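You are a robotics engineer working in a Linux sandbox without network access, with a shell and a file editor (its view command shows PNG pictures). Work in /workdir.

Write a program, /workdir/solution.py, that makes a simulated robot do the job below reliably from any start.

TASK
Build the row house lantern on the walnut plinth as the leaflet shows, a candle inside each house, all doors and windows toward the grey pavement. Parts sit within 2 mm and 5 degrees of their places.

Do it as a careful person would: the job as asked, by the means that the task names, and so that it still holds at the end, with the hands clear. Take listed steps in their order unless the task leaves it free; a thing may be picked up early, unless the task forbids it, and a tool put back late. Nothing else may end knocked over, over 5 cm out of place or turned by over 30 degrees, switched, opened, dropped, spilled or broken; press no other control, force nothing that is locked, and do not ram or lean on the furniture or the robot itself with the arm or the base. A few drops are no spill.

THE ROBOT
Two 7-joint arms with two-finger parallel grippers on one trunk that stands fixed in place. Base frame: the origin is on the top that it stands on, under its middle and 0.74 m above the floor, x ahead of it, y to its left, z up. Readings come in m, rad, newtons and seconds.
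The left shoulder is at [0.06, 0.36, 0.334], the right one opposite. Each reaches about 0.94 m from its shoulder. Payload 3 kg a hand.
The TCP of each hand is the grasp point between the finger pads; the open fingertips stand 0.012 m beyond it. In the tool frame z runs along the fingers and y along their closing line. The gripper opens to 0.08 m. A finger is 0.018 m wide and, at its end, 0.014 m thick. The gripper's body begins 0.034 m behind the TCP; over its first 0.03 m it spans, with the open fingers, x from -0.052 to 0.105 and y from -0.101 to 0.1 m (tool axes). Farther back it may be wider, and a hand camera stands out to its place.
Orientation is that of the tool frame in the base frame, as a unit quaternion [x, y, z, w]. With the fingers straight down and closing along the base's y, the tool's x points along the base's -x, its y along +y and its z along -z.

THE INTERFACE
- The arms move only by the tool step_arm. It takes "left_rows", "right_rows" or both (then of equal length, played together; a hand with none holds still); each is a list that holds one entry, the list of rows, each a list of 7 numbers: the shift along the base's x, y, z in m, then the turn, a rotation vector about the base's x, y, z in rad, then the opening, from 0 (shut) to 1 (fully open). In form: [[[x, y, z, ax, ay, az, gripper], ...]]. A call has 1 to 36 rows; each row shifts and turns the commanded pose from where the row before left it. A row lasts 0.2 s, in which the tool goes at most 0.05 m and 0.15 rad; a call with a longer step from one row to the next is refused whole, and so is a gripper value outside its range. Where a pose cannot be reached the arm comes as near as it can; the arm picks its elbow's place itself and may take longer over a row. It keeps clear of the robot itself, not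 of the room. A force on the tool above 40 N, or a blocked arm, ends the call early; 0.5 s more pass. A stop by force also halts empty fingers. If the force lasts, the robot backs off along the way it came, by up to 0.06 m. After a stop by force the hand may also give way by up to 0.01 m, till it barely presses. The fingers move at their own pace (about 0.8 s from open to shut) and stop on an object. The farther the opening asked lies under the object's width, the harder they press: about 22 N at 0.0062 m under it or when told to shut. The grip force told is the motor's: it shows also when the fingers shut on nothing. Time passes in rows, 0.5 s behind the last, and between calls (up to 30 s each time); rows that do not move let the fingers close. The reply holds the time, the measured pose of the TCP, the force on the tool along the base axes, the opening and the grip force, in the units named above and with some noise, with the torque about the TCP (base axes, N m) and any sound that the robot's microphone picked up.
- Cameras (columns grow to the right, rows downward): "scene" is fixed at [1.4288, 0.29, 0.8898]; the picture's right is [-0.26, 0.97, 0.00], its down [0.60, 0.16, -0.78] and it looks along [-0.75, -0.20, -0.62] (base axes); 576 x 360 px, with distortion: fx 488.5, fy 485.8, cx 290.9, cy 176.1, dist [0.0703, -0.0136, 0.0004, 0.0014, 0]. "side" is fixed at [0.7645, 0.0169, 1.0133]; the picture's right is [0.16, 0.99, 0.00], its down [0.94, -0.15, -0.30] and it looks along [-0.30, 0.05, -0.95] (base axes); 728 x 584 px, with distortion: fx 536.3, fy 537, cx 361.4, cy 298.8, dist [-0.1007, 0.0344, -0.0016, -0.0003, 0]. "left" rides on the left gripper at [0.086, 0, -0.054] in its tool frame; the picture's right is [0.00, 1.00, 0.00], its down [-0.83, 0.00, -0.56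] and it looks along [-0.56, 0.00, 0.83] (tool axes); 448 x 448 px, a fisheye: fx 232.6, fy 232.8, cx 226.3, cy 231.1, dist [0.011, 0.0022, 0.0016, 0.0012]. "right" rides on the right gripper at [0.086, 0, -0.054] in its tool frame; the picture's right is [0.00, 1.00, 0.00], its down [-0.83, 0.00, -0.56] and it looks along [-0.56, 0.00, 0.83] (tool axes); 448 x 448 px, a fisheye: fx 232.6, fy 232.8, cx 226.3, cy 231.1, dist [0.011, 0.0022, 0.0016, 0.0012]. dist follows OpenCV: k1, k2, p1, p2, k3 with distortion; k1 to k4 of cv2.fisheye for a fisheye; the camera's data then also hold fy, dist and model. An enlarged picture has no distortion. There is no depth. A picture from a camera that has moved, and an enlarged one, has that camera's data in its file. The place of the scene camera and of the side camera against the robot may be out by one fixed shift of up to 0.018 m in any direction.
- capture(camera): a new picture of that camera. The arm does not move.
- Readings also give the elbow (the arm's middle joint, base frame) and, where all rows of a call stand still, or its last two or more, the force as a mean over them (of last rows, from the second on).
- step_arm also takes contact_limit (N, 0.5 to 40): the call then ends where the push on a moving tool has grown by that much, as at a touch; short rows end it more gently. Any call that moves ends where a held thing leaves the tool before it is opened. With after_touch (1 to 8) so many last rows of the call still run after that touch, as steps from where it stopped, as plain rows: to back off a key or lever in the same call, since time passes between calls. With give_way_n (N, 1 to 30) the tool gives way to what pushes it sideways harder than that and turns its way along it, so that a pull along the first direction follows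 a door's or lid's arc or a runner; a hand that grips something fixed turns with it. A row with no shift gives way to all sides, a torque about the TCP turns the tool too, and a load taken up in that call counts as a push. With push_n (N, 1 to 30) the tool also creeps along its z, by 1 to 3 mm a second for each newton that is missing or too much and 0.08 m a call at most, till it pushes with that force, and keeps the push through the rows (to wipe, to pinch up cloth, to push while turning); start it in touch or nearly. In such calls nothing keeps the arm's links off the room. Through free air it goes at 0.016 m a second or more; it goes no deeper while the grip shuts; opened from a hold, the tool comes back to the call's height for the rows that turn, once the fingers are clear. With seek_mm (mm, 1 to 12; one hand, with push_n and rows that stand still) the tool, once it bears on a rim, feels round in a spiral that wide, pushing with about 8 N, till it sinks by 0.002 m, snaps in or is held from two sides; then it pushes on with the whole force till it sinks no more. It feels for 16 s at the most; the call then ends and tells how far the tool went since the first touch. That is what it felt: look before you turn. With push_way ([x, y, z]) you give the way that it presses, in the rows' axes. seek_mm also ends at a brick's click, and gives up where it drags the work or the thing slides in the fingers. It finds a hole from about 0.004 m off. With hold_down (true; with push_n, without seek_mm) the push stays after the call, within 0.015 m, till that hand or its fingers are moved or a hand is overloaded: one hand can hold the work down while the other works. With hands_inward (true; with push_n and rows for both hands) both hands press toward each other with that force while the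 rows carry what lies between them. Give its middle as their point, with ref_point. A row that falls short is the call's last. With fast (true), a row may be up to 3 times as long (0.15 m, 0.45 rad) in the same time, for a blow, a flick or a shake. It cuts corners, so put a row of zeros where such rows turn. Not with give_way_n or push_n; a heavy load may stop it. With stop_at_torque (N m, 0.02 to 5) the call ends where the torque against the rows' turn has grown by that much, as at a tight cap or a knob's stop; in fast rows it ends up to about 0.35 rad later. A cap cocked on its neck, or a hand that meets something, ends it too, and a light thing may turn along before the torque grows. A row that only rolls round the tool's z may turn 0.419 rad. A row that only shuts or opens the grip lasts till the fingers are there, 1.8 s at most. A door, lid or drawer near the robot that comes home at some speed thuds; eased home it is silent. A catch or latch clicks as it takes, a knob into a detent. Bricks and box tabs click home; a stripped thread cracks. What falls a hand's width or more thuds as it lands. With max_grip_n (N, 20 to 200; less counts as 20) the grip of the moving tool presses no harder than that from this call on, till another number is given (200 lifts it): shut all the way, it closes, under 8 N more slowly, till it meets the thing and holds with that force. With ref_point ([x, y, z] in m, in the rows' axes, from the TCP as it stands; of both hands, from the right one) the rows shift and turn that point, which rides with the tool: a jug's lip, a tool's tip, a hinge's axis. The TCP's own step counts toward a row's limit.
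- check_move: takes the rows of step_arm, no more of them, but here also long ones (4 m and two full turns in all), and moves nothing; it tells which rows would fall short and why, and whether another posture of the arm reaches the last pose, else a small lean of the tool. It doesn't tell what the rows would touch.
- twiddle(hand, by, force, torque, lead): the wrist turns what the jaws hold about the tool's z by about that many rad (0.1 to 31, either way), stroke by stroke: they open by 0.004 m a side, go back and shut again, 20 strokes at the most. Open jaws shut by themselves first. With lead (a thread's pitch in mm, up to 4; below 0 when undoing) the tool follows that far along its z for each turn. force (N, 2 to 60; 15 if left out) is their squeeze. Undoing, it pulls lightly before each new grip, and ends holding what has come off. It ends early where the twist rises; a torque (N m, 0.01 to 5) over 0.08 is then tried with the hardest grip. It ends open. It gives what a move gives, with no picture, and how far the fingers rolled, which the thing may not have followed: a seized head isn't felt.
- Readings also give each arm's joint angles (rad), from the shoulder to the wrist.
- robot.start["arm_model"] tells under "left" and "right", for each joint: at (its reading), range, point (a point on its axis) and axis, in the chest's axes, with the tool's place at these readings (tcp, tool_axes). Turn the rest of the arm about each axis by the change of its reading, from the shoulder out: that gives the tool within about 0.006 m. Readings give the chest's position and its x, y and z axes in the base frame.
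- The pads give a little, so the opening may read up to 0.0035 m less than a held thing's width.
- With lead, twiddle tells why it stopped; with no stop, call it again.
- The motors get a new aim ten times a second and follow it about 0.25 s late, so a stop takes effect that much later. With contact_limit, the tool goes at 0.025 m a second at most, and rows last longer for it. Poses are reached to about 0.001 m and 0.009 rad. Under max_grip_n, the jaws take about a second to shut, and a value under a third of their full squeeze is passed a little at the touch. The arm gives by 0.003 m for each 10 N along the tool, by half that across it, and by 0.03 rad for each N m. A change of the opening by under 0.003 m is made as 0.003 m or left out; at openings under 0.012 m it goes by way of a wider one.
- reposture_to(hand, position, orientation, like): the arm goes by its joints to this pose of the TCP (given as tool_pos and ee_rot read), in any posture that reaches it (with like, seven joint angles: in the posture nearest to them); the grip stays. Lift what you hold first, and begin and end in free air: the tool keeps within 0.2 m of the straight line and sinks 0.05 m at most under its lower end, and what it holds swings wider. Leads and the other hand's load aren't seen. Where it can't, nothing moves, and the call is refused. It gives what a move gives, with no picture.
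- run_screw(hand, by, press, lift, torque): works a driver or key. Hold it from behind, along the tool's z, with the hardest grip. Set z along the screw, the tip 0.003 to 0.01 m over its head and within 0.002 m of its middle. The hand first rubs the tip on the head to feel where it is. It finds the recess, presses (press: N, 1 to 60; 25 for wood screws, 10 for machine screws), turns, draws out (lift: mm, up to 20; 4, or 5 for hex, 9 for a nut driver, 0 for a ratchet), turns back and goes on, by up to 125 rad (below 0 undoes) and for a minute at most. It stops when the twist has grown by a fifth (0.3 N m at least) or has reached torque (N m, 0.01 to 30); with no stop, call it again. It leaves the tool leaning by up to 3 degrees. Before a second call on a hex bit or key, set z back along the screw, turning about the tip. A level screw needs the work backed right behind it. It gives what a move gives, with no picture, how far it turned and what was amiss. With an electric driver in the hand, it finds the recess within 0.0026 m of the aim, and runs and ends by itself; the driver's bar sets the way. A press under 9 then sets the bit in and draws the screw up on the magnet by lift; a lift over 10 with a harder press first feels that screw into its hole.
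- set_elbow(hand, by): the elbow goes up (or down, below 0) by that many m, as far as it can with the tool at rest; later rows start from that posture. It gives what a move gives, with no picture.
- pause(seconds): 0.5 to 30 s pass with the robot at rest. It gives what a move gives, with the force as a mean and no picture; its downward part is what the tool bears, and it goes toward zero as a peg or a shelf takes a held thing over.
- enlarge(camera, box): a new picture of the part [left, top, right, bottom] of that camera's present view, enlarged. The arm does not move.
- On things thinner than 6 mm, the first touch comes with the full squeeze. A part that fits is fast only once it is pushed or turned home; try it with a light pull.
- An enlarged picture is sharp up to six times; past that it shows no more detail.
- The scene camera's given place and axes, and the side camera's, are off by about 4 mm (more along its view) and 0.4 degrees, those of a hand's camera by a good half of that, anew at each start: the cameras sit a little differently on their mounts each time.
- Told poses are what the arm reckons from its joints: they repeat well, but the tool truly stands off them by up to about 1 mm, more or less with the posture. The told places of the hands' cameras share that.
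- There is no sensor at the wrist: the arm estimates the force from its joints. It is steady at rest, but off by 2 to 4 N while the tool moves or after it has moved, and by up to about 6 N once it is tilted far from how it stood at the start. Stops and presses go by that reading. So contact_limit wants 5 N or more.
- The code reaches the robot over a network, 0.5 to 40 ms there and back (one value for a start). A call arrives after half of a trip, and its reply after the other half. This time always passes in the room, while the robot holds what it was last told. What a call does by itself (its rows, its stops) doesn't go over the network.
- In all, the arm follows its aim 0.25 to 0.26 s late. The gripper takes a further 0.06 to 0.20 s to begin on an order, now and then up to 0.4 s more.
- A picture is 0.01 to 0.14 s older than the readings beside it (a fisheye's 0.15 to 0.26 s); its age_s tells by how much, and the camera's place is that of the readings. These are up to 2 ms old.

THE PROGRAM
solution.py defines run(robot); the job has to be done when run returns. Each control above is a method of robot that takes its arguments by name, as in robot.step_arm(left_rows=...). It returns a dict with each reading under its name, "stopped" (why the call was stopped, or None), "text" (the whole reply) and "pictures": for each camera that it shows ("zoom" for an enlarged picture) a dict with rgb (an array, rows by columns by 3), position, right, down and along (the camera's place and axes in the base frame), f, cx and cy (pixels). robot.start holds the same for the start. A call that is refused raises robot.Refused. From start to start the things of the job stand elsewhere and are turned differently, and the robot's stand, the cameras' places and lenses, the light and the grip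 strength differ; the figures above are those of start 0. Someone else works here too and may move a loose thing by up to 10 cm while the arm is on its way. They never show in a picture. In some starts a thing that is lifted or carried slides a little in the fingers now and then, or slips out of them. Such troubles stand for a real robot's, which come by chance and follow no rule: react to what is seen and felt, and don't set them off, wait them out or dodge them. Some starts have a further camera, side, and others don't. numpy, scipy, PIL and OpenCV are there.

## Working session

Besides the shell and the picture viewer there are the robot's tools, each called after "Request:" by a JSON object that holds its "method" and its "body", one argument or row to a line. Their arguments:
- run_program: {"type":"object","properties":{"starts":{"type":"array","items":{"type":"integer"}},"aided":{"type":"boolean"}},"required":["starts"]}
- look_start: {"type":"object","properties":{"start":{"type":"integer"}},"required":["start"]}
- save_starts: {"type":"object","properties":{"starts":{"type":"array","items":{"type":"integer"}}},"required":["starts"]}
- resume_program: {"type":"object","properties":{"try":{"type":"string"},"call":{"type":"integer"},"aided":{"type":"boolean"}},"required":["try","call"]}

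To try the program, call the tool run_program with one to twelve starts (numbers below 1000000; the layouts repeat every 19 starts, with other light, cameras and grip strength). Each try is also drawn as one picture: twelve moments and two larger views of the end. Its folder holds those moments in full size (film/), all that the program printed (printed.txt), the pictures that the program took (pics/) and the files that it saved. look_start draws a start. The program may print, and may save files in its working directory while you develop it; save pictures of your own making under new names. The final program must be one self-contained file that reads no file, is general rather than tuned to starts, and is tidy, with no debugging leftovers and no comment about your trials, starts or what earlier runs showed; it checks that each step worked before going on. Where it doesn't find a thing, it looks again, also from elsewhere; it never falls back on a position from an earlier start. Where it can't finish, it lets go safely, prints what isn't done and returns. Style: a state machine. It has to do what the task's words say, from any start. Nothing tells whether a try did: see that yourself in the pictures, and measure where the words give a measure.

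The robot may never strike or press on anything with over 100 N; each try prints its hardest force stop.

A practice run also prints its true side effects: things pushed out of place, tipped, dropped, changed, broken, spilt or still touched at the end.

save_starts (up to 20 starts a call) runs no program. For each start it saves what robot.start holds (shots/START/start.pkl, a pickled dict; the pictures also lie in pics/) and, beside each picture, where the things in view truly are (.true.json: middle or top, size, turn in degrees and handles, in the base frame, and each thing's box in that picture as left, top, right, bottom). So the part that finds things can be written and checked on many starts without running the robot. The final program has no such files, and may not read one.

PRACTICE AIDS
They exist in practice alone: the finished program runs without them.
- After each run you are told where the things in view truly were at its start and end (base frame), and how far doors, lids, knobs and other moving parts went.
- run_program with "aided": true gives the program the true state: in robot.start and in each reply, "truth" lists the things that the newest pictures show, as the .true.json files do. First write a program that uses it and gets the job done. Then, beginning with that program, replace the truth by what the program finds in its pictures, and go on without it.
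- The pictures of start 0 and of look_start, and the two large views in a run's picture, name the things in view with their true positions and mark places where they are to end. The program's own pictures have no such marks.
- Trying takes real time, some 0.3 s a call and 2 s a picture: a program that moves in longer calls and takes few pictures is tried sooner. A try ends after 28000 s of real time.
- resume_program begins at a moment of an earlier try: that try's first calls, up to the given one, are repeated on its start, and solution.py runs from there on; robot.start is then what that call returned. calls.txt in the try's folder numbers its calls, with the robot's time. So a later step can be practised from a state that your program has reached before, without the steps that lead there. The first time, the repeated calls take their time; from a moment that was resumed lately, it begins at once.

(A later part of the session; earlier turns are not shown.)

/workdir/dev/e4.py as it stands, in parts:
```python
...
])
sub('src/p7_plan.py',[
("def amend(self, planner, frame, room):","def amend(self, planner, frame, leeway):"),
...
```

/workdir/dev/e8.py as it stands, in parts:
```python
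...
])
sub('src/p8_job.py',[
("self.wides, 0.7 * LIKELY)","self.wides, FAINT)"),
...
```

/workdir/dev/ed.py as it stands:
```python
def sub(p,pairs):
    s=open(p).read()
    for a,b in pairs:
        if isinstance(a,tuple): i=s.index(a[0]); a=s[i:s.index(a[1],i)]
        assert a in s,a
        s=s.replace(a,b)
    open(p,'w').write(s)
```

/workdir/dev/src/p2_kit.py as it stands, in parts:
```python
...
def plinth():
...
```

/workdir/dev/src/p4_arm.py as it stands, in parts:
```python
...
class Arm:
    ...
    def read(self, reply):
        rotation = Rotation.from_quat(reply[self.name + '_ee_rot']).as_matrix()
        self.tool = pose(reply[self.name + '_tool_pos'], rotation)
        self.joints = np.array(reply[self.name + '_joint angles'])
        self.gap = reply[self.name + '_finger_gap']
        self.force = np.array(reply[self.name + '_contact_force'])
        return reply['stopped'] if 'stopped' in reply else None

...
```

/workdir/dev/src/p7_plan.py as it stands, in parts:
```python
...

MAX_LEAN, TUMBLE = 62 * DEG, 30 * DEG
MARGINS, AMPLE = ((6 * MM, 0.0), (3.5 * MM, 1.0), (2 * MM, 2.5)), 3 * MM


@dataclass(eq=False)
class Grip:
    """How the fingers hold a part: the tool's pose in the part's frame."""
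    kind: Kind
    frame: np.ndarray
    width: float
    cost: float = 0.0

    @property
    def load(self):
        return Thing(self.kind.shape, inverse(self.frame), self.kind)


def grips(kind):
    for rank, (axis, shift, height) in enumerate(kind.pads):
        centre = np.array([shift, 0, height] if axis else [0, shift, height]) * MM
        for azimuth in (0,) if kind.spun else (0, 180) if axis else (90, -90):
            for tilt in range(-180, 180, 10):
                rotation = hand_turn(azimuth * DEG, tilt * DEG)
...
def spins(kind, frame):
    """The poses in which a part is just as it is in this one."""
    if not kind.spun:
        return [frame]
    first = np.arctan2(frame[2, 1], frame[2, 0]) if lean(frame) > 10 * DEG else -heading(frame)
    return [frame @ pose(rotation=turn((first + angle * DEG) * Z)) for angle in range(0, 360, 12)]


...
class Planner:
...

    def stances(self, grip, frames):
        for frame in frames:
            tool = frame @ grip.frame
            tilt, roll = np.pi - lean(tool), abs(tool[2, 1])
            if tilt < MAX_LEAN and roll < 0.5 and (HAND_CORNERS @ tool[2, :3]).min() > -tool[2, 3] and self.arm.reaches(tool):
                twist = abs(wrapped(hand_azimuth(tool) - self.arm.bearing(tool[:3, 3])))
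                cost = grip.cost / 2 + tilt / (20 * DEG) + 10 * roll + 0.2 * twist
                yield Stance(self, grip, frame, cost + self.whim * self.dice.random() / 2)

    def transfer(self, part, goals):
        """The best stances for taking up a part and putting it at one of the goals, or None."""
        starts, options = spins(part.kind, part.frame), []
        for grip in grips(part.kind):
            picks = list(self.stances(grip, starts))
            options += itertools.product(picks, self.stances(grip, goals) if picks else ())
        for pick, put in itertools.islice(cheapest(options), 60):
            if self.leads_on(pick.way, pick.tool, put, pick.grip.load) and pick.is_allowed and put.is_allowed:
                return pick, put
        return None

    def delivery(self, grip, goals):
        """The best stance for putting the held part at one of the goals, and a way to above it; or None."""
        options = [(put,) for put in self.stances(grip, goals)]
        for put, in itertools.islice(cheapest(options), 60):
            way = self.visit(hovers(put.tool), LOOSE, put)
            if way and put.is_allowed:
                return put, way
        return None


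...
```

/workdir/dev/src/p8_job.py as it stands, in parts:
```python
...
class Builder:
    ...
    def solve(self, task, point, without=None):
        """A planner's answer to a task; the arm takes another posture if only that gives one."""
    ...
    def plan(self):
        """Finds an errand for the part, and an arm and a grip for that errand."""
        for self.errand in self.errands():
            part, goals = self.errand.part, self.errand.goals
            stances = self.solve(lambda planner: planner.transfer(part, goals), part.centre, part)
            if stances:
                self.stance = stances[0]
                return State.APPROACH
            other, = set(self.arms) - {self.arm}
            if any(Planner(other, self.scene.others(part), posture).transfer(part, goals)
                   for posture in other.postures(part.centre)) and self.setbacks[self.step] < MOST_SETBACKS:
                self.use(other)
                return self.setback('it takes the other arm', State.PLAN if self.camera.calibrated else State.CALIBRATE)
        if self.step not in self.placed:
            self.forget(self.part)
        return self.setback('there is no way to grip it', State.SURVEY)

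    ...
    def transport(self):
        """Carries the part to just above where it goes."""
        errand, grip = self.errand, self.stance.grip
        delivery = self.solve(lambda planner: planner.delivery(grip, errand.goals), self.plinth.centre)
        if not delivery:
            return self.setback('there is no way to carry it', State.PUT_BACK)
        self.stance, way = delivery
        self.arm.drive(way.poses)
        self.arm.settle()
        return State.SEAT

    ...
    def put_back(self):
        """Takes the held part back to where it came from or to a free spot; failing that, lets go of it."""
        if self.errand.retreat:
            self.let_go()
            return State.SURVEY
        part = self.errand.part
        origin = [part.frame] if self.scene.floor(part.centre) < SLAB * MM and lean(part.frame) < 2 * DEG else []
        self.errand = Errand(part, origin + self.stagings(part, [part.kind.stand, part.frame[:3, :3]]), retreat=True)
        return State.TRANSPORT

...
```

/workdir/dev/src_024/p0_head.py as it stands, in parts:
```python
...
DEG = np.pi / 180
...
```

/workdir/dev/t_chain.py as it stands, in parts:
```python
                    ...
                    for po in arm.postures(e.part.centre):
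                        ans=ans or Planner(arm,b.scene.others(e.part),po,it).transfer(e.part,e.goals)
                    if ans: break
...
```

```bash
cd /workdir/dev; cat src/p6_find.py; cat x_log.py; cat rp.py; ls ../runs | tail -40
```

```text
# ---------------------------------------------------------------- finding things

WORK_MIDDLE, WORK_REACH = np.array([0.42, 0.05, 0]), 0.5
CERTAIN, SURE, LIKELY, FAINT = 0.65, 0.5, 0.4, 0.3


def look_alikes(kind):
    storeys = [GROUND.get(kind.paint), UPPER.get(kind.paint)]
    return storeys if kind in storeys else [kind]


def rivals(thing):
    """The other readings of a thing: as each of its look-alikes, and with each side as its front."""
    kind = thing.kind
    for other, angle in itertools.product(look_alikes(kind), () if kind.spun or kind is LEAFLET else range(0, 360, 90)):
        rotation = thing.frame[:3, :3] @ turn(angle * DEG * Z)
        yield Thing(other.shape, pose(thing.centre - rotation @ other.shape.centre, rotation), other)


def best(fits):
    return max(fits, key=lambda fit: fit.evidence)


def best_views(pictures, point, radius, covers, count=2):
    """The pictures that show most of a ball round a point."""
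    ball = point + square(0.7 * radius, 2)
    shares = np.array([picture.shows(ball, covers).mean() for picture in pictures])
    return [pictures[i] for i in np.argsort(-shares, kind='stable')[:count] if shares[i] > max(0.2, shares.max() / 2)]


def tilts(kind):
    """Turns that put each side and corner of a part downward; its two halves count as alike."""
    for slope in np.arange(0, 181, 15) * DEG:
        count = 1 if kind.spun else max(1, round(12 * np.sin(slope)))
        yield from (turn(slope * Y) @ turn(k * np.pi / count * Z) for k in range(count))


class Scene:
    """All that is known to stand on the table."""

    def __init__(self, fixtures):
        self.fixtures, self.things = fixtures, []

    def all(self, *kinds):
        return [thing for thing in self.things if thing.kind in kinds]

    def others(self, *things):
        return self.fixtures + [thing for thing in self.things if thing not in things]

    def floor(self, points):
        """The height of what a part would stand on at these points."""
        heights = np.zeros(points.shape[:-1])
        for thing in self.all(TRAY, PLINTH):
            inside = (np.abs(carry(inverse(thing.frame), points))[..., :2] < thing.shape.half[:2]).all(-1)
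            heights[inside] = (TRAY_FLOOR if thing.kind is TRAY else SLAB) * MM
        return heights

    def resting(self, kind, rotation, spot):
        """A thing of a kind that lies in this turn with its middle over a spot."""
        height = self.floor(spot) * bool(kind.pads) - (kind.shape.vertices @ rotation[2]).min()
        return Thing(kind.shape, pose([*(spot - rotation @ kind.shape.centre)[:2], height], rotation), kind)

    def spots(self, kind, pictures, covers):
        """The free spots where the pictures show a blob of a kind's paint, the likeliest first."""
        step = max(4 * MM, kind.shape.radius / 12)
        count = int(WORK_REACH / step)
        grid = square(count * step, count) + WORK_MIDDLE + (4 * MM + kind.shape.half[2] * (0.5 if kind is LEAFLET else 1.2)) * Z
        votes, views = np.zeros((2, len(grid)), np.float32)
        for picture in pictures:
            shown = picture.shows(grid, covers)
            if shown.any():
                votes[shown] += sample(picture.painted(kind.paint), picture.project(grid[shown])[0])
                views[shown] += 1
        share = (votes / np.maximum(views, 1)).reshape(2 * count + 1, -1)
        near, far = (cv2.GaussianBlur(share, (0, 0), k * kind.shape.half[:2].max() / step) for k in (0.55, 1.4))
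        heat = near - 0.9 * far
        peaks = np.flatnonzero((heat == cv2.dilate(heat, np.ones((5, 5)))) & (heat > 0.04))
        solids = [thing for thing in covers if thing.kind not in (TRAY, PLINTH)]
        return [spot for spot in grid[peaks[np.argsort(-heat.flat[peaks])]] if clearance(solids, spot[None]) > 6 * MM]

    def examine(self, kind, spot, pictures, covers):
        """The best fit near a spot for a thing that stands upright, turned any way."""
        size = kind.shape.radius
        reach, steps = max(0.6 * size, 16 * MM), 1 if kind.spun else 40 if size > 0.1 else 36
        shifts = square(reach, 7)
        shifts[:, 2] = (self.floor(spot + shifts) - self.floor(spot)) * bool(kind.pads)
        frames = [self.resting(kind, turn(k * 2 * np.pi / steps * Z) @ kind.stand, spot).frame for k in range(steps)]

        def settled(thing, play):
            thing = self.resting(thing.kind, thing.frame[:3, :3], thing.centre)
            return Fit.of(settle(thing, pictures, covers, play), pictures, covers)

        guesses = matches(Thing(kind.shape, frames[0], kind), frames, shifts, pictures, covers, reach / 11)
        fit = best(settled(guess, reach / 4) for guess in itertools.islice(guesses, 4))
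        return fit if fit.edges < 0.6 * LIKELY else best([fit] + [settled(rival, 5 * MM) for rival in rivals(fit.thing)])

    def examine_freely(self, kind, spot, pictures, covers):
        """The best fit near a spot, in pictures from two sides, for a part that may lie or lean any way."""
        reach, fits = max(0.6 * kind.shape.radius, 16 * MM), []
        frames = [self.resting(kind, turn(angle * DEG * Z) @ tilt, spot).frame
                  for tilt in tilts(kind) for angle in range(0, 360, 15)]

        def settled(thing):
            return Fit.of(settle_freely(thing, pictures, covers), pictures, covers)

        for picture in pictures:
            guesses = matches(Thing(kind.shape, frames[0], kind), frames, square(reach, 7), [picture], covers,
                              reach / 11, apart=30 * DEG)
            for guess in itertools.islice(guesses, 8):
                depths = np.arange(-15, 36, 2)[:, None] * MM * unit(picture.eye - guess.centre)
                fits.append(settled(sweep(guess, [guess.frame], depths, pictures, covers, 2 * MM)))
        return best(fits + [settled(rival) for rival in rivals(best(fits).thing)])

    def search(self, kind, pictures, wanted, bar=LIKELY, freely=False):
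        """Adds up to so many things that look like a kind and are not yet known."""
        examine, doubtful = self.examine_freely if freely else self.examine, []
        spots, wanted = self.spots(kind, pictures, self.others())[:wanted + 7], wanted + len(self.things)
        for spot in spots:
            views = best_views(pictures, spot, kind.shape.radius, self.others(), 2 if kind.pads else 3)
            if len(views) > freely and len(self.things) < wanted:
                fit = examine(kind, spot, views, self.others())
                self.admit(fit) if fit.edges > SURE else doubtful.append(fit)
        for fit in sorted(doubtful, key=lambda fit: -fit.edges):
            if len(self.things) < wanted and fit.edges > bar:
                self.admit(fit)

    def recheck(self, things, pictures, bar=LIKELY):
        """Forgets those of the things that pictures no longer show in their places."""
        for thing in things:
            covers = self.others(thing)
            views = best_views(pictures, thing.centre, thing.shape.radius, covers)
            if views and Fit.of(settle(thing, views, covers, 3 * MM), views, covers).edges < bar:
                self.things.remove(thing)

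    def admit(self, fit):
        """Takes a fit for a thing if it is well seen and stands clear of the known ones."""
        thing = fit.thing
        if fit.seen > 3 * thing.shape.radius and fit.paint > (0.3 if thing.kind.pads else 0.1):
            solids = [other for other in self.things if other.kind is not TRAY or not thing.kind.pads]
            if clearance(solids, carry(thing.frame, thing.shape.hull[::3])) > -3.5 * MM:
                self.things.append(thing)

    def free_spots(self, part, near, count=4):
        """Level spots amid the things on the table where a part has most room, close to a point."""
        corners = np.concatenate([carry(thing.frame, thing.shape.vertices) for thing in self.things])
        outline = cv2.convexHull(np.float32(corners[corners[:, 2] < 20 * MM, :2]))
        grid = square(0.4, 20) + near * (1, 1, 0)
        grid = grid[[cv2.pointPolygonTest(outline, point[:2].tolist(), True) > 30 * MM for point in grid]]
        heights = self.floor(grid[:, None] + square(part.shape.radius, 2))
        grid = grid[(np.ptp(heights, axis=1) == 0) & (heights[:, 0] < SLAB * MM)]
        room = np.min([thing.distance(grid + 15 * MM * Z, 0.12) for thing in self.others(part) if thing.kind is not TRAY], 0)
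        spots = []
        for i in np.argsort(0.2 * length(grid - near) - room):
            if room[i] > part.shape.radius + 5 * MM and all(length(grid[i] - spot) > 0.09 for spot in spots):
                spots.append(grid[i])
        return spots[:count]
import pickle as _pk, time as _time, traceback as _tb
_DBG=open('debug.txt','w'); _print=print
def print(*a):
    s=' '.join(map(str,a)); _DBG.write(s+'\n'); _DBG.flush()
    if s.startswith('Setback with the '): _print('@%d'%_ROBOT.n,s[17:].replace(' of panel',''))
    elif s.startswith(('Setback','Not done','The ','SUM')): _print(s)
def _say(*a): print('   ',*a)
class _Log:
    def __init__(s,robot): s.r=robot; s.start=robot.start; s.Refused=robot.Refused; s.log=[]; s.n=0; s.t=0; s.truth={}
    def __getattr__(s,name):
        f=getattr(s.r,name)
        def call(**kw):
            s.n+=1; t=_time.time()
            try: rep=f(**kw)
            except s.Refused as e: s.log.append((name,kw,str(e),0)); raise
            c=dict(rep); c['pictures']={k:{a:b for a,b in v.items() if a!='rgb'} for k,v in rep.get('pictures',{}).items()}
            s.t=rep.get('time',s.t); s.last=rep
            if rep.get('stopped'): _say('stopped@%d:'%s.n,str(rep['stopped'])[8:90])
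            if name=='check_move' and 'would fall short' in rep['text']: _say('refused way@%d'%s.n)
            s.log.append((name,kw,c,_time.time()-t)); return rep
        return call
def _fs(fit): return 'e%.2f p%.2f s%.0f'%(fit.edges,fit.paint,fit.seen*1e3)
def _err(thing):
    tr=[t for t in (getattr(_ROBOT,'last',{}).get('truth') or [])]
    if not tr: return ''
    t=min(tr,key=lambda t:length(np.array(t['centre'])-thing.centre)); d=(thing.frame[:3,3]-np.array(t['centre']))[:2]*1e3
    if length(d)>30: return ''
    return 'err %.1f %.1f y%.1f'%(*d,0 if thing.kind.spun else wrapped(heading(thing.frame)-t['yaw']*DEG)/DEG)
def _wrap(owner,name,after):
    f=getattr(owner,name) if not isinstance(owner,dict) else owner[name]
    def g(*a,**k):
        r=f(*a,**k); after(r,*a); return r
    if isinstance(owner,dict): owner[name]=g
    else: setattr(owner,name,g)
_wrap(Builder,'refit',lambda r,b,t,p,*a:_say('refit@%d'%_ROBOT.n,t.kind.name,_fs(r),'moved',((r.thing.frame-t.frame)[:3,3]*1e3).round(1),_err(r.thing)))
_wrap(globals(),'settle_held',lambda r,t,p:_say('held@%d'%_ROBOT.n,_fs(r),'moved',((r.thing.frame-t.frame)[:3,3]@p.tool[:3,:3]*1e3).round(1),'turn %.1f'%(mismatch(r.thing,t.frame)[2]/DEG),_err(r.thing)))
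for _n in ('examine','examine_freely'): _wrap(Scene,_n,lambda r,s,k,spot,pics,c,_n=_n:(_STATE=='inspect' or _n!='examine') and _say('%s@%d'%(_n,_ROBOT.n),r.thing.kind.name,len(pics),_fs(r),'lean %.0f'%(lean(r.thing.frame)/DEG),_err(r.thing)))
_wrap(Builder,'follow_build',lambda r,b,*a:_say('build@%d'%_ROBOT.n,r,_err(b.plinth)))
_wrap(Arm,'feel_down',lambda r,a,*x:_say('feel %.1f'%(r*1e3),'force',a.force.round(1)))
#_wrap(globals(),'mismatch',lambda r,*a:_STATE=='verify' and _say('mismatch %.2f %.2f mm %.1f deg'%(r[0]*1e3,r[1]*1e3,r[2]/DEG),((inverse(a[1])@a[0].frame)[:2,3]*1e3).round(1)))
_wrap(Arm,'trim',lambda r,a,e:_say('trim',((a.tool-e)[:3,3]*1e3).round(1)))
def _gauge(b,pictures,f=Builder.gauge):
    e0=b.camera.error; r=f(b,pictures); d=inverse(e0)@b.camera.error; P=r[b.plinth].frame
    if b.placed:
        _say('gauge@%d'%_ROBOT.n,len(pictures),'views cam',(d[:3,3]*1e3).round(1),(turn_between(np.eye(3),d[:3,:3])/DEG).round(2),'plinth e%.2f'%Fit.of(r[b.plinth],pictures,b.scene.others(b.plinth),MM).edges,_err(r[b.plinth]))
        _say(' '.join('%d(%.1f %.1f z%.1f y%.1f e%.0f)'%(i,*((inverse(P@s.place)@r[b.placed[s]].frame)[:3,3]*1e3),0 if s.kind.spun else heading(inverse(P)@r[b.placed[s]].frame)/DEG,100*Fit.of(r[b.placed[s]],pictures,b.scene.others(b.placed[s]),MM).edges) for i,s in enumerate(b.steps) if b.placed.get(s) in r and len(b.above(s))<2))
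    return r
Builder.gauge=_gauge
def _bundle(cam,things,pics):
    n=6+4*len(things)+6*len(pics); F=np.zeros(n); F[:3]=(2*MM)**-2; F[3:6]=(.2*DEG)**-2
    for k,t in enumerate(things): F[6+4*k:10+4*k]=np.array([5*MM,5*MM,1*MM,(.01 if t.kind.spun else 5)*DEG])**-2
    o=6+4*len(things)
    for i in range(len(pics)): F[o+6*i:o+6*i+6]=[(.5*MM)**-2]*3+[(.04*DEG)**-2]*3
    moved=np.zeros(n)
    for reach in (2,1.5,1,.7,.5,.5):
        M=np.diag(F); g=-F*moved
        for i,p in enumerate(pics):
            for k,t in enumerate(things):
                ol=Outline.of(t,p,lambda P:p.shows(P,[c for c in things if c is not t]))
                if len(ol.points)<8: continue
                off,w=ol.offsets(p,reach*MM); J=np.zeros((len(off),n)); J[:,6+4*k:10+4*k]=ol.leverage(t.centre)[:,[0,1,2,5]]
                J[:,:6]=J[:,o+6*i:o+6*i+6]=-ol.leverage(p.eye)@np.kron(np.eye(2),p.frame[:3,:3]); M+=J.T*w@J; g+=J.T*w@off
        s=np.linalg.solve(M,g); moved+=s
        for k,t in enumerate(things): a=s[6+4*k:10+4*k]; t.frame=nudged(t.frame,np.r_[a[:3],0,0,a[3]],t.centre)
        cam.error=cam.error@pose(s[:3],turn(s[3:6]))
        for i,p in enumerate(pics): a=s[o+6*i:o+6*i+6]; p.told=p.told@cam.error@pose(a[:3],turn(a[3:]))@inverse(cam.error)
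    return moved[:6]
def _measure(b):
    cam=b.camera; pics=[]; c=b.plinth.centre+.04*Z
    for az in (-90,-135,180,135,90,45,0,-45):
        if b.go_to([cam.viewpoint(c,heading(b.plinth.frame)+az*DEG,sl*DEG,d) for d in(.3,.36,.45) for sl in(50,40,28)]): pics.append(cam.picture_of(c,.145))
    steps=[s for s in b.steps if s in b.placed and s.kind is not CANDLE]; things=[b.plinth]+[b.placed[s] for s in steps]
    m=_bundle(cam,things,pics); print('MEASURE',len(pics),'views; camera',(m[:3]*1e3).round(1),(m[3:]/DEG).round(2))
    for s in steps:
        e=inverse(b.plinth.frame@s.place)@b.placed[s].frame
        _WORST.append((round(length(e[:2,3])*1e3,1),round(e[2,3]*1e3,1),s.kind.name))
        print('OFF %-20s %d %5.1f %5.1f %5.1f yaw %4.1f'%(s.kind.name,s.panel,*(e[:3,3]*1e3),0 if s.kind.spun else heading(e)/DEG))
_finish=Builder.finish; _WORST=[]; _CPU=[0]
def _fin(b):
    try:
        if b.placed and not b.arm.load: _measure(b)
    except Exception: _tb.print_exc()
    return _finish(b)
Builder.finish=_fin
_STATE=None; _T0=_time.time(); _SNAP=[]
def _snapshot(b): return dict(n=_ROBOT.n,state=_STATE,things=[(t.kind.name,t.kind is PLINTH,t.frame.copy()) for t in b.scene.things],cams={a.name:(c.error.copy(),c.gains) for a,c in b.cameras.items()},
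    load=b.arm and b.arm.load and (b.arm.load.kind.name,b.arm.load.frame.copy()),step=b.step and b.steps.index(b.step),placed={b.steps.index(s):b.scene.things.index(t) for s,t in b.placed.items() if t in b.scene.things})
def _state(name):
    f=getattr(Builder,name)
    def g(b):
        global _STATE
        _STATE=name; _SNAP.append(_snapshot(b)); t=_time.process_time()
        r=f(b); cpu=_time.process_time()-t; _CPU.append(cpu)
        extra=''
        if name=='choose': extra='== %s'%b.step
        if name=='plan' and r is State.APPROACH: s=b.stance; extra='%s final=%s az%.0f tilt%.0f gap%.0f at %s'%(b.arm.name,b.errand.final,hand_azimuth(s.tool)/DEG,np.arcsin(s.tool[2,0])/DEG,s.gap*1e3,inverse(s.grip.frame)[:3,3].round(3))
        if name=='grasp': extra='gap %.1f'%(b.arm.gap*1e3)
        if name in('survey','take_stock'): extra='%d things'%len(b.scene.things)
        if name=='calibrate': extra='%s %s'%((b.camera.error[:3,3]*1e3).round(1),(turn_between(np.eye(3),b.camera.error[:3,:3])/DEG).round(2))
        if extra or cpu>5: print('%s>%s n%d t%.0f real%.0f cpu%.0f %s'%(name,r.name,_ROBOT.n,_ROBOT.t,_time.time()-_T0,cpu,extra))
        return r
    setattr(Builder,name,g)
for _s in State:
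    if _s is not State.DONE: _state(_s.name.lower())
_run=run
def run(robot):
    global _ROBOT
    _ROBOT=p=_Log(robot)
    try: _run(p)
    finally:
        import resource; print('SUM calls %d t %.0f real %.0f maxcpu %.0f rss %.0f worst %s'%(p.n,p.t,_time.time()-_T0,max(_CPU),resource.getrusage(0).ru_maxrss/1024,' '.join(map(str,max(_WORST,default=())))))
        _pk.dump(dict(start=robot.start,log=p.log,snaps=_SNAP),open('calls.pkl','wb'))
"""replay helper: rebuild the program's state at a call of a run"""
from off import *
for f in sorted(glob.glob('/workdir/dev/src/p8*.py')): exec(compile(open(f).read(),f,'exec'))
K={k.name:k for k in list(KINDS.values())+[TRAY,LEAFLET,PLINTH]}
def ortho_frame(f):
    U,_,V=np.linalg.svd(f[:3,:3]); return pose(f[:3,3],U@V)
class Run:
    def __init__(s,name):
        s.dir='/workdir/runs/'+name; s.d=pickle.load(open(s.dir+'/calls.pkl','rb')); s.log=s.d['log']; s.snaps=s.d['snaps']
        files=sorted(glob.glob(s.dir+'/pics/*_zoom.png'),key=lambda f:int(f.split('/')[-1].split('_')[0]))
        s.files=dict(zip([i+1 for i,l in enumerate(s.log) if l[0]=='enlarge' and isinstance(l[2],dict)],files))
    def at(s,n):
        """builder as it was at the state that made call n, arm readings after call n"""
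        class R: start=s.d['start']; Refused=RuntimeError; check_move=staticmethod(lambda **k:{'text':''})
        b=Builder(R); sn=[x for x in s.snaps if x['n']<n][-1]; b.snap=sn
        b.scene.things=[Thing(K[k].shape,ortho_frame(f),K[k]) for k,_,f in sn['things']]
        b.plinth=(b.scene.all(PLINTH) or [None])[0]
        b.placed={b.steps[i]:b.scene.things[j] for i,j in sn['placed'].items()}
        b.step=None if sn['step'] is None else b.steps[sn['step']]
        rep=[c for _,_,c,_ in s.log[:n] if isinstance(c,dict) and 'left_tool_pos' in c][-1]
        for a in b.arms:
            a.read(rep); c=b.cameras[a]; c.error,c.gains=sn['cams'][a.name]
        b.arm=b.arms[0]
        if sn['load']: k=K[sn['load'][0]]; b.arm.load=Thing(k.shape,sn['load'][1],k)
        b.truth=([c['truth'] for _,_,c,_ in s.log[:n] if isinstance(c,dict) and c.get('truth')] or [None])[-1]
        return b
    def pic(s,n,b=None):
        b=b or s.at(n); name,kw,c,_=s.log[n-1]; d=dict(c['pictures']['zoom']); d['rgb']=cv2.imread(s.files[n])[:,:,::-1].copy()
        a=b.arms[kw['camera']=='right']; return b,Picture(b.cameras[a],d)
012_start3
013_start6
014_start0
015_start0
016_start0
017_start0
018_start12
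018_start15
018_start6
019_start15
019_start2
019_start4
019_start5
020_start7
021_start11
021_start14
021_start16
021_start17
021_start18
021_start9
022_start19
022_start20
022_start22
022_start33
022_start36
022_start37
023_start23
023_start25
023_start27
023_start29
023_start31
023_start32
023_start34
024_start38
024_start40
024_start43
024_start45
024_start47
024_start49
024_start53
```

```bash
cd /workdir/dev; cat > /tmp/e1.py <<'EOF'
from ed import sub
sub('src/p7_plan.py',[
("MAX_LEAN, TUMBLE = 62 * DEG, 30 * DEG\n","FINE_LEAN, ROUGH_LEAN, TUMBLE = 62 * DEG, 78 * DEG, 30 * DEG\n"),
("""@dataclass(eq=False)
class Stance:""",'''@dataclass
class Errand:
    """A part and the poses that it may be put in.

    A final errand takes the part to its place; a retreat only frees the hand.
    """
    part: Thing
    goals: list
    final: bool = False
    retreat: bool = False

    @property
    def most_lean(self):
        return FINE_LEAN if self.final else ROUGH_LEAN


@dataclass(eq=False)
class Stance:'''),
("def stances(self, grip, frames):","def stances(self, grip, frames, most_lean):"),
("if tilt < MAX_LEAN and roll","if tilt < most_lean and roll"),
('''    def transfer(self, part, goals):
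        """The best stances for taking up a part and putting it at one of the goals, or None."""
        starts, options = spins(part.kind, part.frame), []
        for grip in grips(part.kind):
            picks = list(self.stances(grip, starts))
            options += itertools.product(picks, self.stances(grip, goals) if picks else ())
''','''    def transfer(self, errand):
        """The best stances for taking up an errand's part and putting it at one of its goals, or None."""
        starts, options = spins(errand.part.kind, errand.part.frame), []
        for grip in grips(errand.part.kind):
            picks = list(self.stances(grip, starts, ROUGH_LEAN))
            options += itertools.product(picks, self.stances(grip, errand.goals, errand.most_lean) if picks else ())
'''),
('''    def delivery(self, grip, goals):
        """The best stance for putting the held part at one of the goals, and a way to above it; or None."""
        options = [(put,) for put in self.stances(grip, goals)]
''','''    def delivery(self, grip, errand):
        """The best stance for putting the held part at one of an errand's goals, and a way to above it; or None."""
        options = [(put,) for put in self.stances(grip, errand.goals, errand.most_lean)]
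'''),
])
sub('src/p8_job.py',[
('''@dataclass
class Errand:
    """A part and the poses that it may be put in.

    A final errand takes the part to its place; a retreat only frees the hand.
    """
    part: Thing
    goals: list
    final: bool = False
    retreat: bool = False


''',''),
('''            part, goals = self.errand.part, self.errand.goals
            stances = self.solve(lambda planner: planner.transfer(part, goals), part.centre, part)
''','''            part = self.errand.part
            stances = self.solve(lambda planner: planner.transfer(self.errand), part.centre, part)
'''),
("posture).transfer(part, goals)","posture).transfer(self.errand)"),
('''        errand, grip = self.errand, self.stance.grip
        delivery = self.solve(lambda planner: planner.delivery(grip, errand.goals), self.plinth.centre)
''','''        delivery = self.solve(lambda planner: planner.delivery(self.stance.grip, self.errand), self.plinth.centre)
'''),
])
sub('t_chain.py',[("transfer(e.part,e.goals)","transfer(e)")])
EOF
python3 -c "exec(open('/tmp/e1.py').read())"; export OMP_NUM_THREADS=1
(ONLY=roof timeout 560 python3 t_chain.py 1 022_start19 023_start32 022_start20 022_start22 > /tmp/c1.txt 2>&1 &) ; ONLY=roof timeout 560 python3 t_chain.py 2 023_start25 023_start23 023_start27 023_start29 > /tmp/c2.txt 2>&1; sleep 5; cat /tmp/c1.txt /tmp/c2.txt
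```

```text
19 gable roof Y 137 [0.63 0.14] l49 lF 1s
19 mansard roof Y 116 [ 0.12 -0.18] l24 lF 1s
19 flat roof Y 90 [ 0.27 -0.14] l0 lF 0s
32 gable roof X 90 [0.62 0.13] l25 lF 2s
32 mansard roof X 167 [ 0.07 -0.17] l90 r24 lF 8s
32 flat roof X 175 [ 0.25 -0.14] l90 l29 lF 12s
20 gable roof X 90 [0.62 0.1 ] l25 lF 2s
20 mansard roof Y 116 [ 0.13 -0.21] l24 lF 1s
20 flat roof X 175 [ 0.29 -0.17] l90 l29 lF 7s
22 gable roof Y 137 [0.61 0.17] l49 lF 1s
22 mansard roof X -90 [ 0.08 -0.17] l24 lF 18s
22 flat roof Y 90 [ 0.22 -0.1 ] l29 lF 5s
25 gable roof X 90 [0.65 0.13] l25 lF 2s
25 mansard roof X -90 [ 0.11 -0.15] l24 lF 7s
25 flat roof X 175 [ 0.24 -0.1 ] l175 l90 l29 lF 24s
23 gable roof X 90 [0.61 0.18] l0 lF 1s
23 mansard roof X -90 [ 0.11 -0.15] l24 lF 4s
23 flat roof Y 90 [ 0.25 -0.11] l29 lF 9s
27 gable roof Y 137 [0.62 0.15] l90 l49 lF 4s
27 mansard roof X -90 [ 0.08 -0.17] l24 lF 9s
27 flat roof Y 90 [ 0.26 -0.14] l0 lF 1s
29 gable roof Y 137 [0.59 0.16] l49 lF 1s
29 mansard roof X 167 [ 0.08 -0.16] NONE 29s
29 flat roof X 175 [ 0.23 -0.09] l175 l90^ l29 lF 26s
```

```bash
cd /workdir/dev; export OMP_NUM_THREADS=1
(timeout 500 python3 t_chain.py 3 022_start19 023_start25 023_start32 > /tmp/c1.txt 2>&1 &) ; timeout 500 python3 t_chain.py 4 023_start25 023_start34 022_start36 > /tmp/c2.txt 2>&1; sleep 20; cat /tmp/c1.txt /tmp/c2.txt
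```

```text
19 candle Y 139 [0.53 0.2 ] l41^ lF 1s
19 red ground f Y 90 [ 0.27 -0.23] l42 lF 5s
19 red upper fl Y 90 [ 0.33 -0.16] l0 lF 0s
19 teal upper f X 90 [ 0.15 -0.13] l0 lF 1s
19 gable roof X 90 [0.63 0.11] l25 lF 2s
19 mansard roof Y 116 [ 0.12 -0.19] l24 lF 1s
19 flat roof X 175 [ 0.28 -0.16] l90 r0 lF 8s
19 chimney pot Y 87 [0.54 0.22] lF 5s
19 chimney pot Y 180 [0.76 0.12] l90^ lF 6s
19 tree Y 88 [0.67 0.28] lF 1s
19 tree Y 88 [0.63 0.33] l9 lF 18s
25 candle Y 139 [0.73 0.1 ] l90 lF 2s
25 red ground f Y 90 [ 0.19 -0.25] l0 lF 0s
25 red upper fl X 180 [ 0.29 -0.15] l90 l0 lF 7s
25 teal upper f X 90 [ 0.14 -0.11] r0 lF 3s
25 gable roof Y 137 [0.66 0.11] l49 lF 1s
25 mansard roof X 167 [ 0.06 -0.17] l167 l90 l24 lF 22s
25 flat roof X 175 [ 0.24 -0.1 ] l90 l29 lF 13s
25 chimney pot Y 87 [0.56 0.19] lF 1s
25 chimney pot Y 87 [0.69 0.28] lF 0s
25 tree Y 88 [0.54 0.39] l9 lF 5s
25 tree Y 88 [0.5 0.4] lF 1s
32 candle Y 90 [0.7 0.1] lF 0s
32 red ground f Y 90 [ 0.2  -0.26] l90 l0 lF 14s
32 red upper fl X 90 [ 0.3  -0.16] l0 lF 1s
32 teal upper f X 180 [ 0.15 -0.11] l90 l23 lF 9s
32 gable roof Y 137 [0.61 0.16] l*0 l*0 l49 lF 18s
32 mansard roof X -90 [ 0.09 -0.13] l49 lF 9s
32 flat roof Y 90 [ 0.27 -0.14] l29 lF 9s
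32 chimney pot Y 87 [0.54 0.25] lF 3s
32 chimney pot Y 180 [0.61 0.15] l90^ lF 7s
32 tree Y 88 [0.58 0.22] lF 1s
32 tree Y 88 [0.65 0.29] lF 21s
25 candle Y 139 [0.69 0.15] l*0 l41^ lF 14s
25 red ground f X 180 [ 0.18 -0.25] l90 l0 lF 6s
25 red upper fl Y 90 [ 0.28 -0.17] l0 lF 0s
25 teal upper f X 180 [ 0.13 -0.13] l90 l46 lF 12s
25 gable roof Y 137 [0.65 0.13] l49 lF 1s
25 mansard roof X 167 [ 0.06 -0.15] l90 l24 lF 7s
25 flat roof X 175 [ 0.24 -0.1 ] l175 l90^ l29 lF 27s
25 chimney pot Y 180 [0.59 0.22] l90^ lF 8s
25 chimney pot Y 87 [0.64 0.29] lF 1s
25 tree Y 88 [0.52 0.4 ] l88 lF 9s
25 tree Y 88 [0.52 0.41] l88 lF 7s
34 candle Y 90 [0.7  0.24] l20 lF 2s
34 red ground f X 90 [ 0.22 -0.24] l*0 l*0 l0 lF 48s
34 red upper fl X 90 [ 0.29 -0.15] l0 lF 0s
34 teal upper f X 180 [ 0.15 -0.13] l90 l46 lF 21s
34 gable roof X 90 [0.59 0.16] l25 lF 8s
no room
34 flat roof Y 90 [ 0.28 -0.14] r0 lF 3s
34 chimney pot Y 87 [0.65 0.19] lF 0s
34 tree Y 88 [0.64 0.33] lF 2s
34 tree Y 88 [0.6  0.32] lF 1s
36 candle Y 139 [0.48 0.37] l90 lF 2s
36 red ground f Y 90 [ 0.22 -0.25] l*0 l*0 NONE 42s
36 red upper fl X 90 [ 0.3  -0.16] l0 lF 0s
36 teal upper f Y 90 [ 0.15 -0.15] l0 lF 1s
36 gable roof Y 137 [0.62 0.15] l49 lF 2s
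36 mansard roof X 167 [ 0.12 -0.15] l90^ l24 lF 12s
36 flat roof Y 90 [ 0.23 -0.11] l29 lF 6s
36 chimney pot Y 180 [0.63 0.32] l90^ lF 7s
36 chimney pot Y 87 [0.58 0.29] l*0 lF 26s
36 tree Y 88 [0.56 0.27] l0 lF 32s
36 tree Y 88 [0.7  0.24] lF 1s
```

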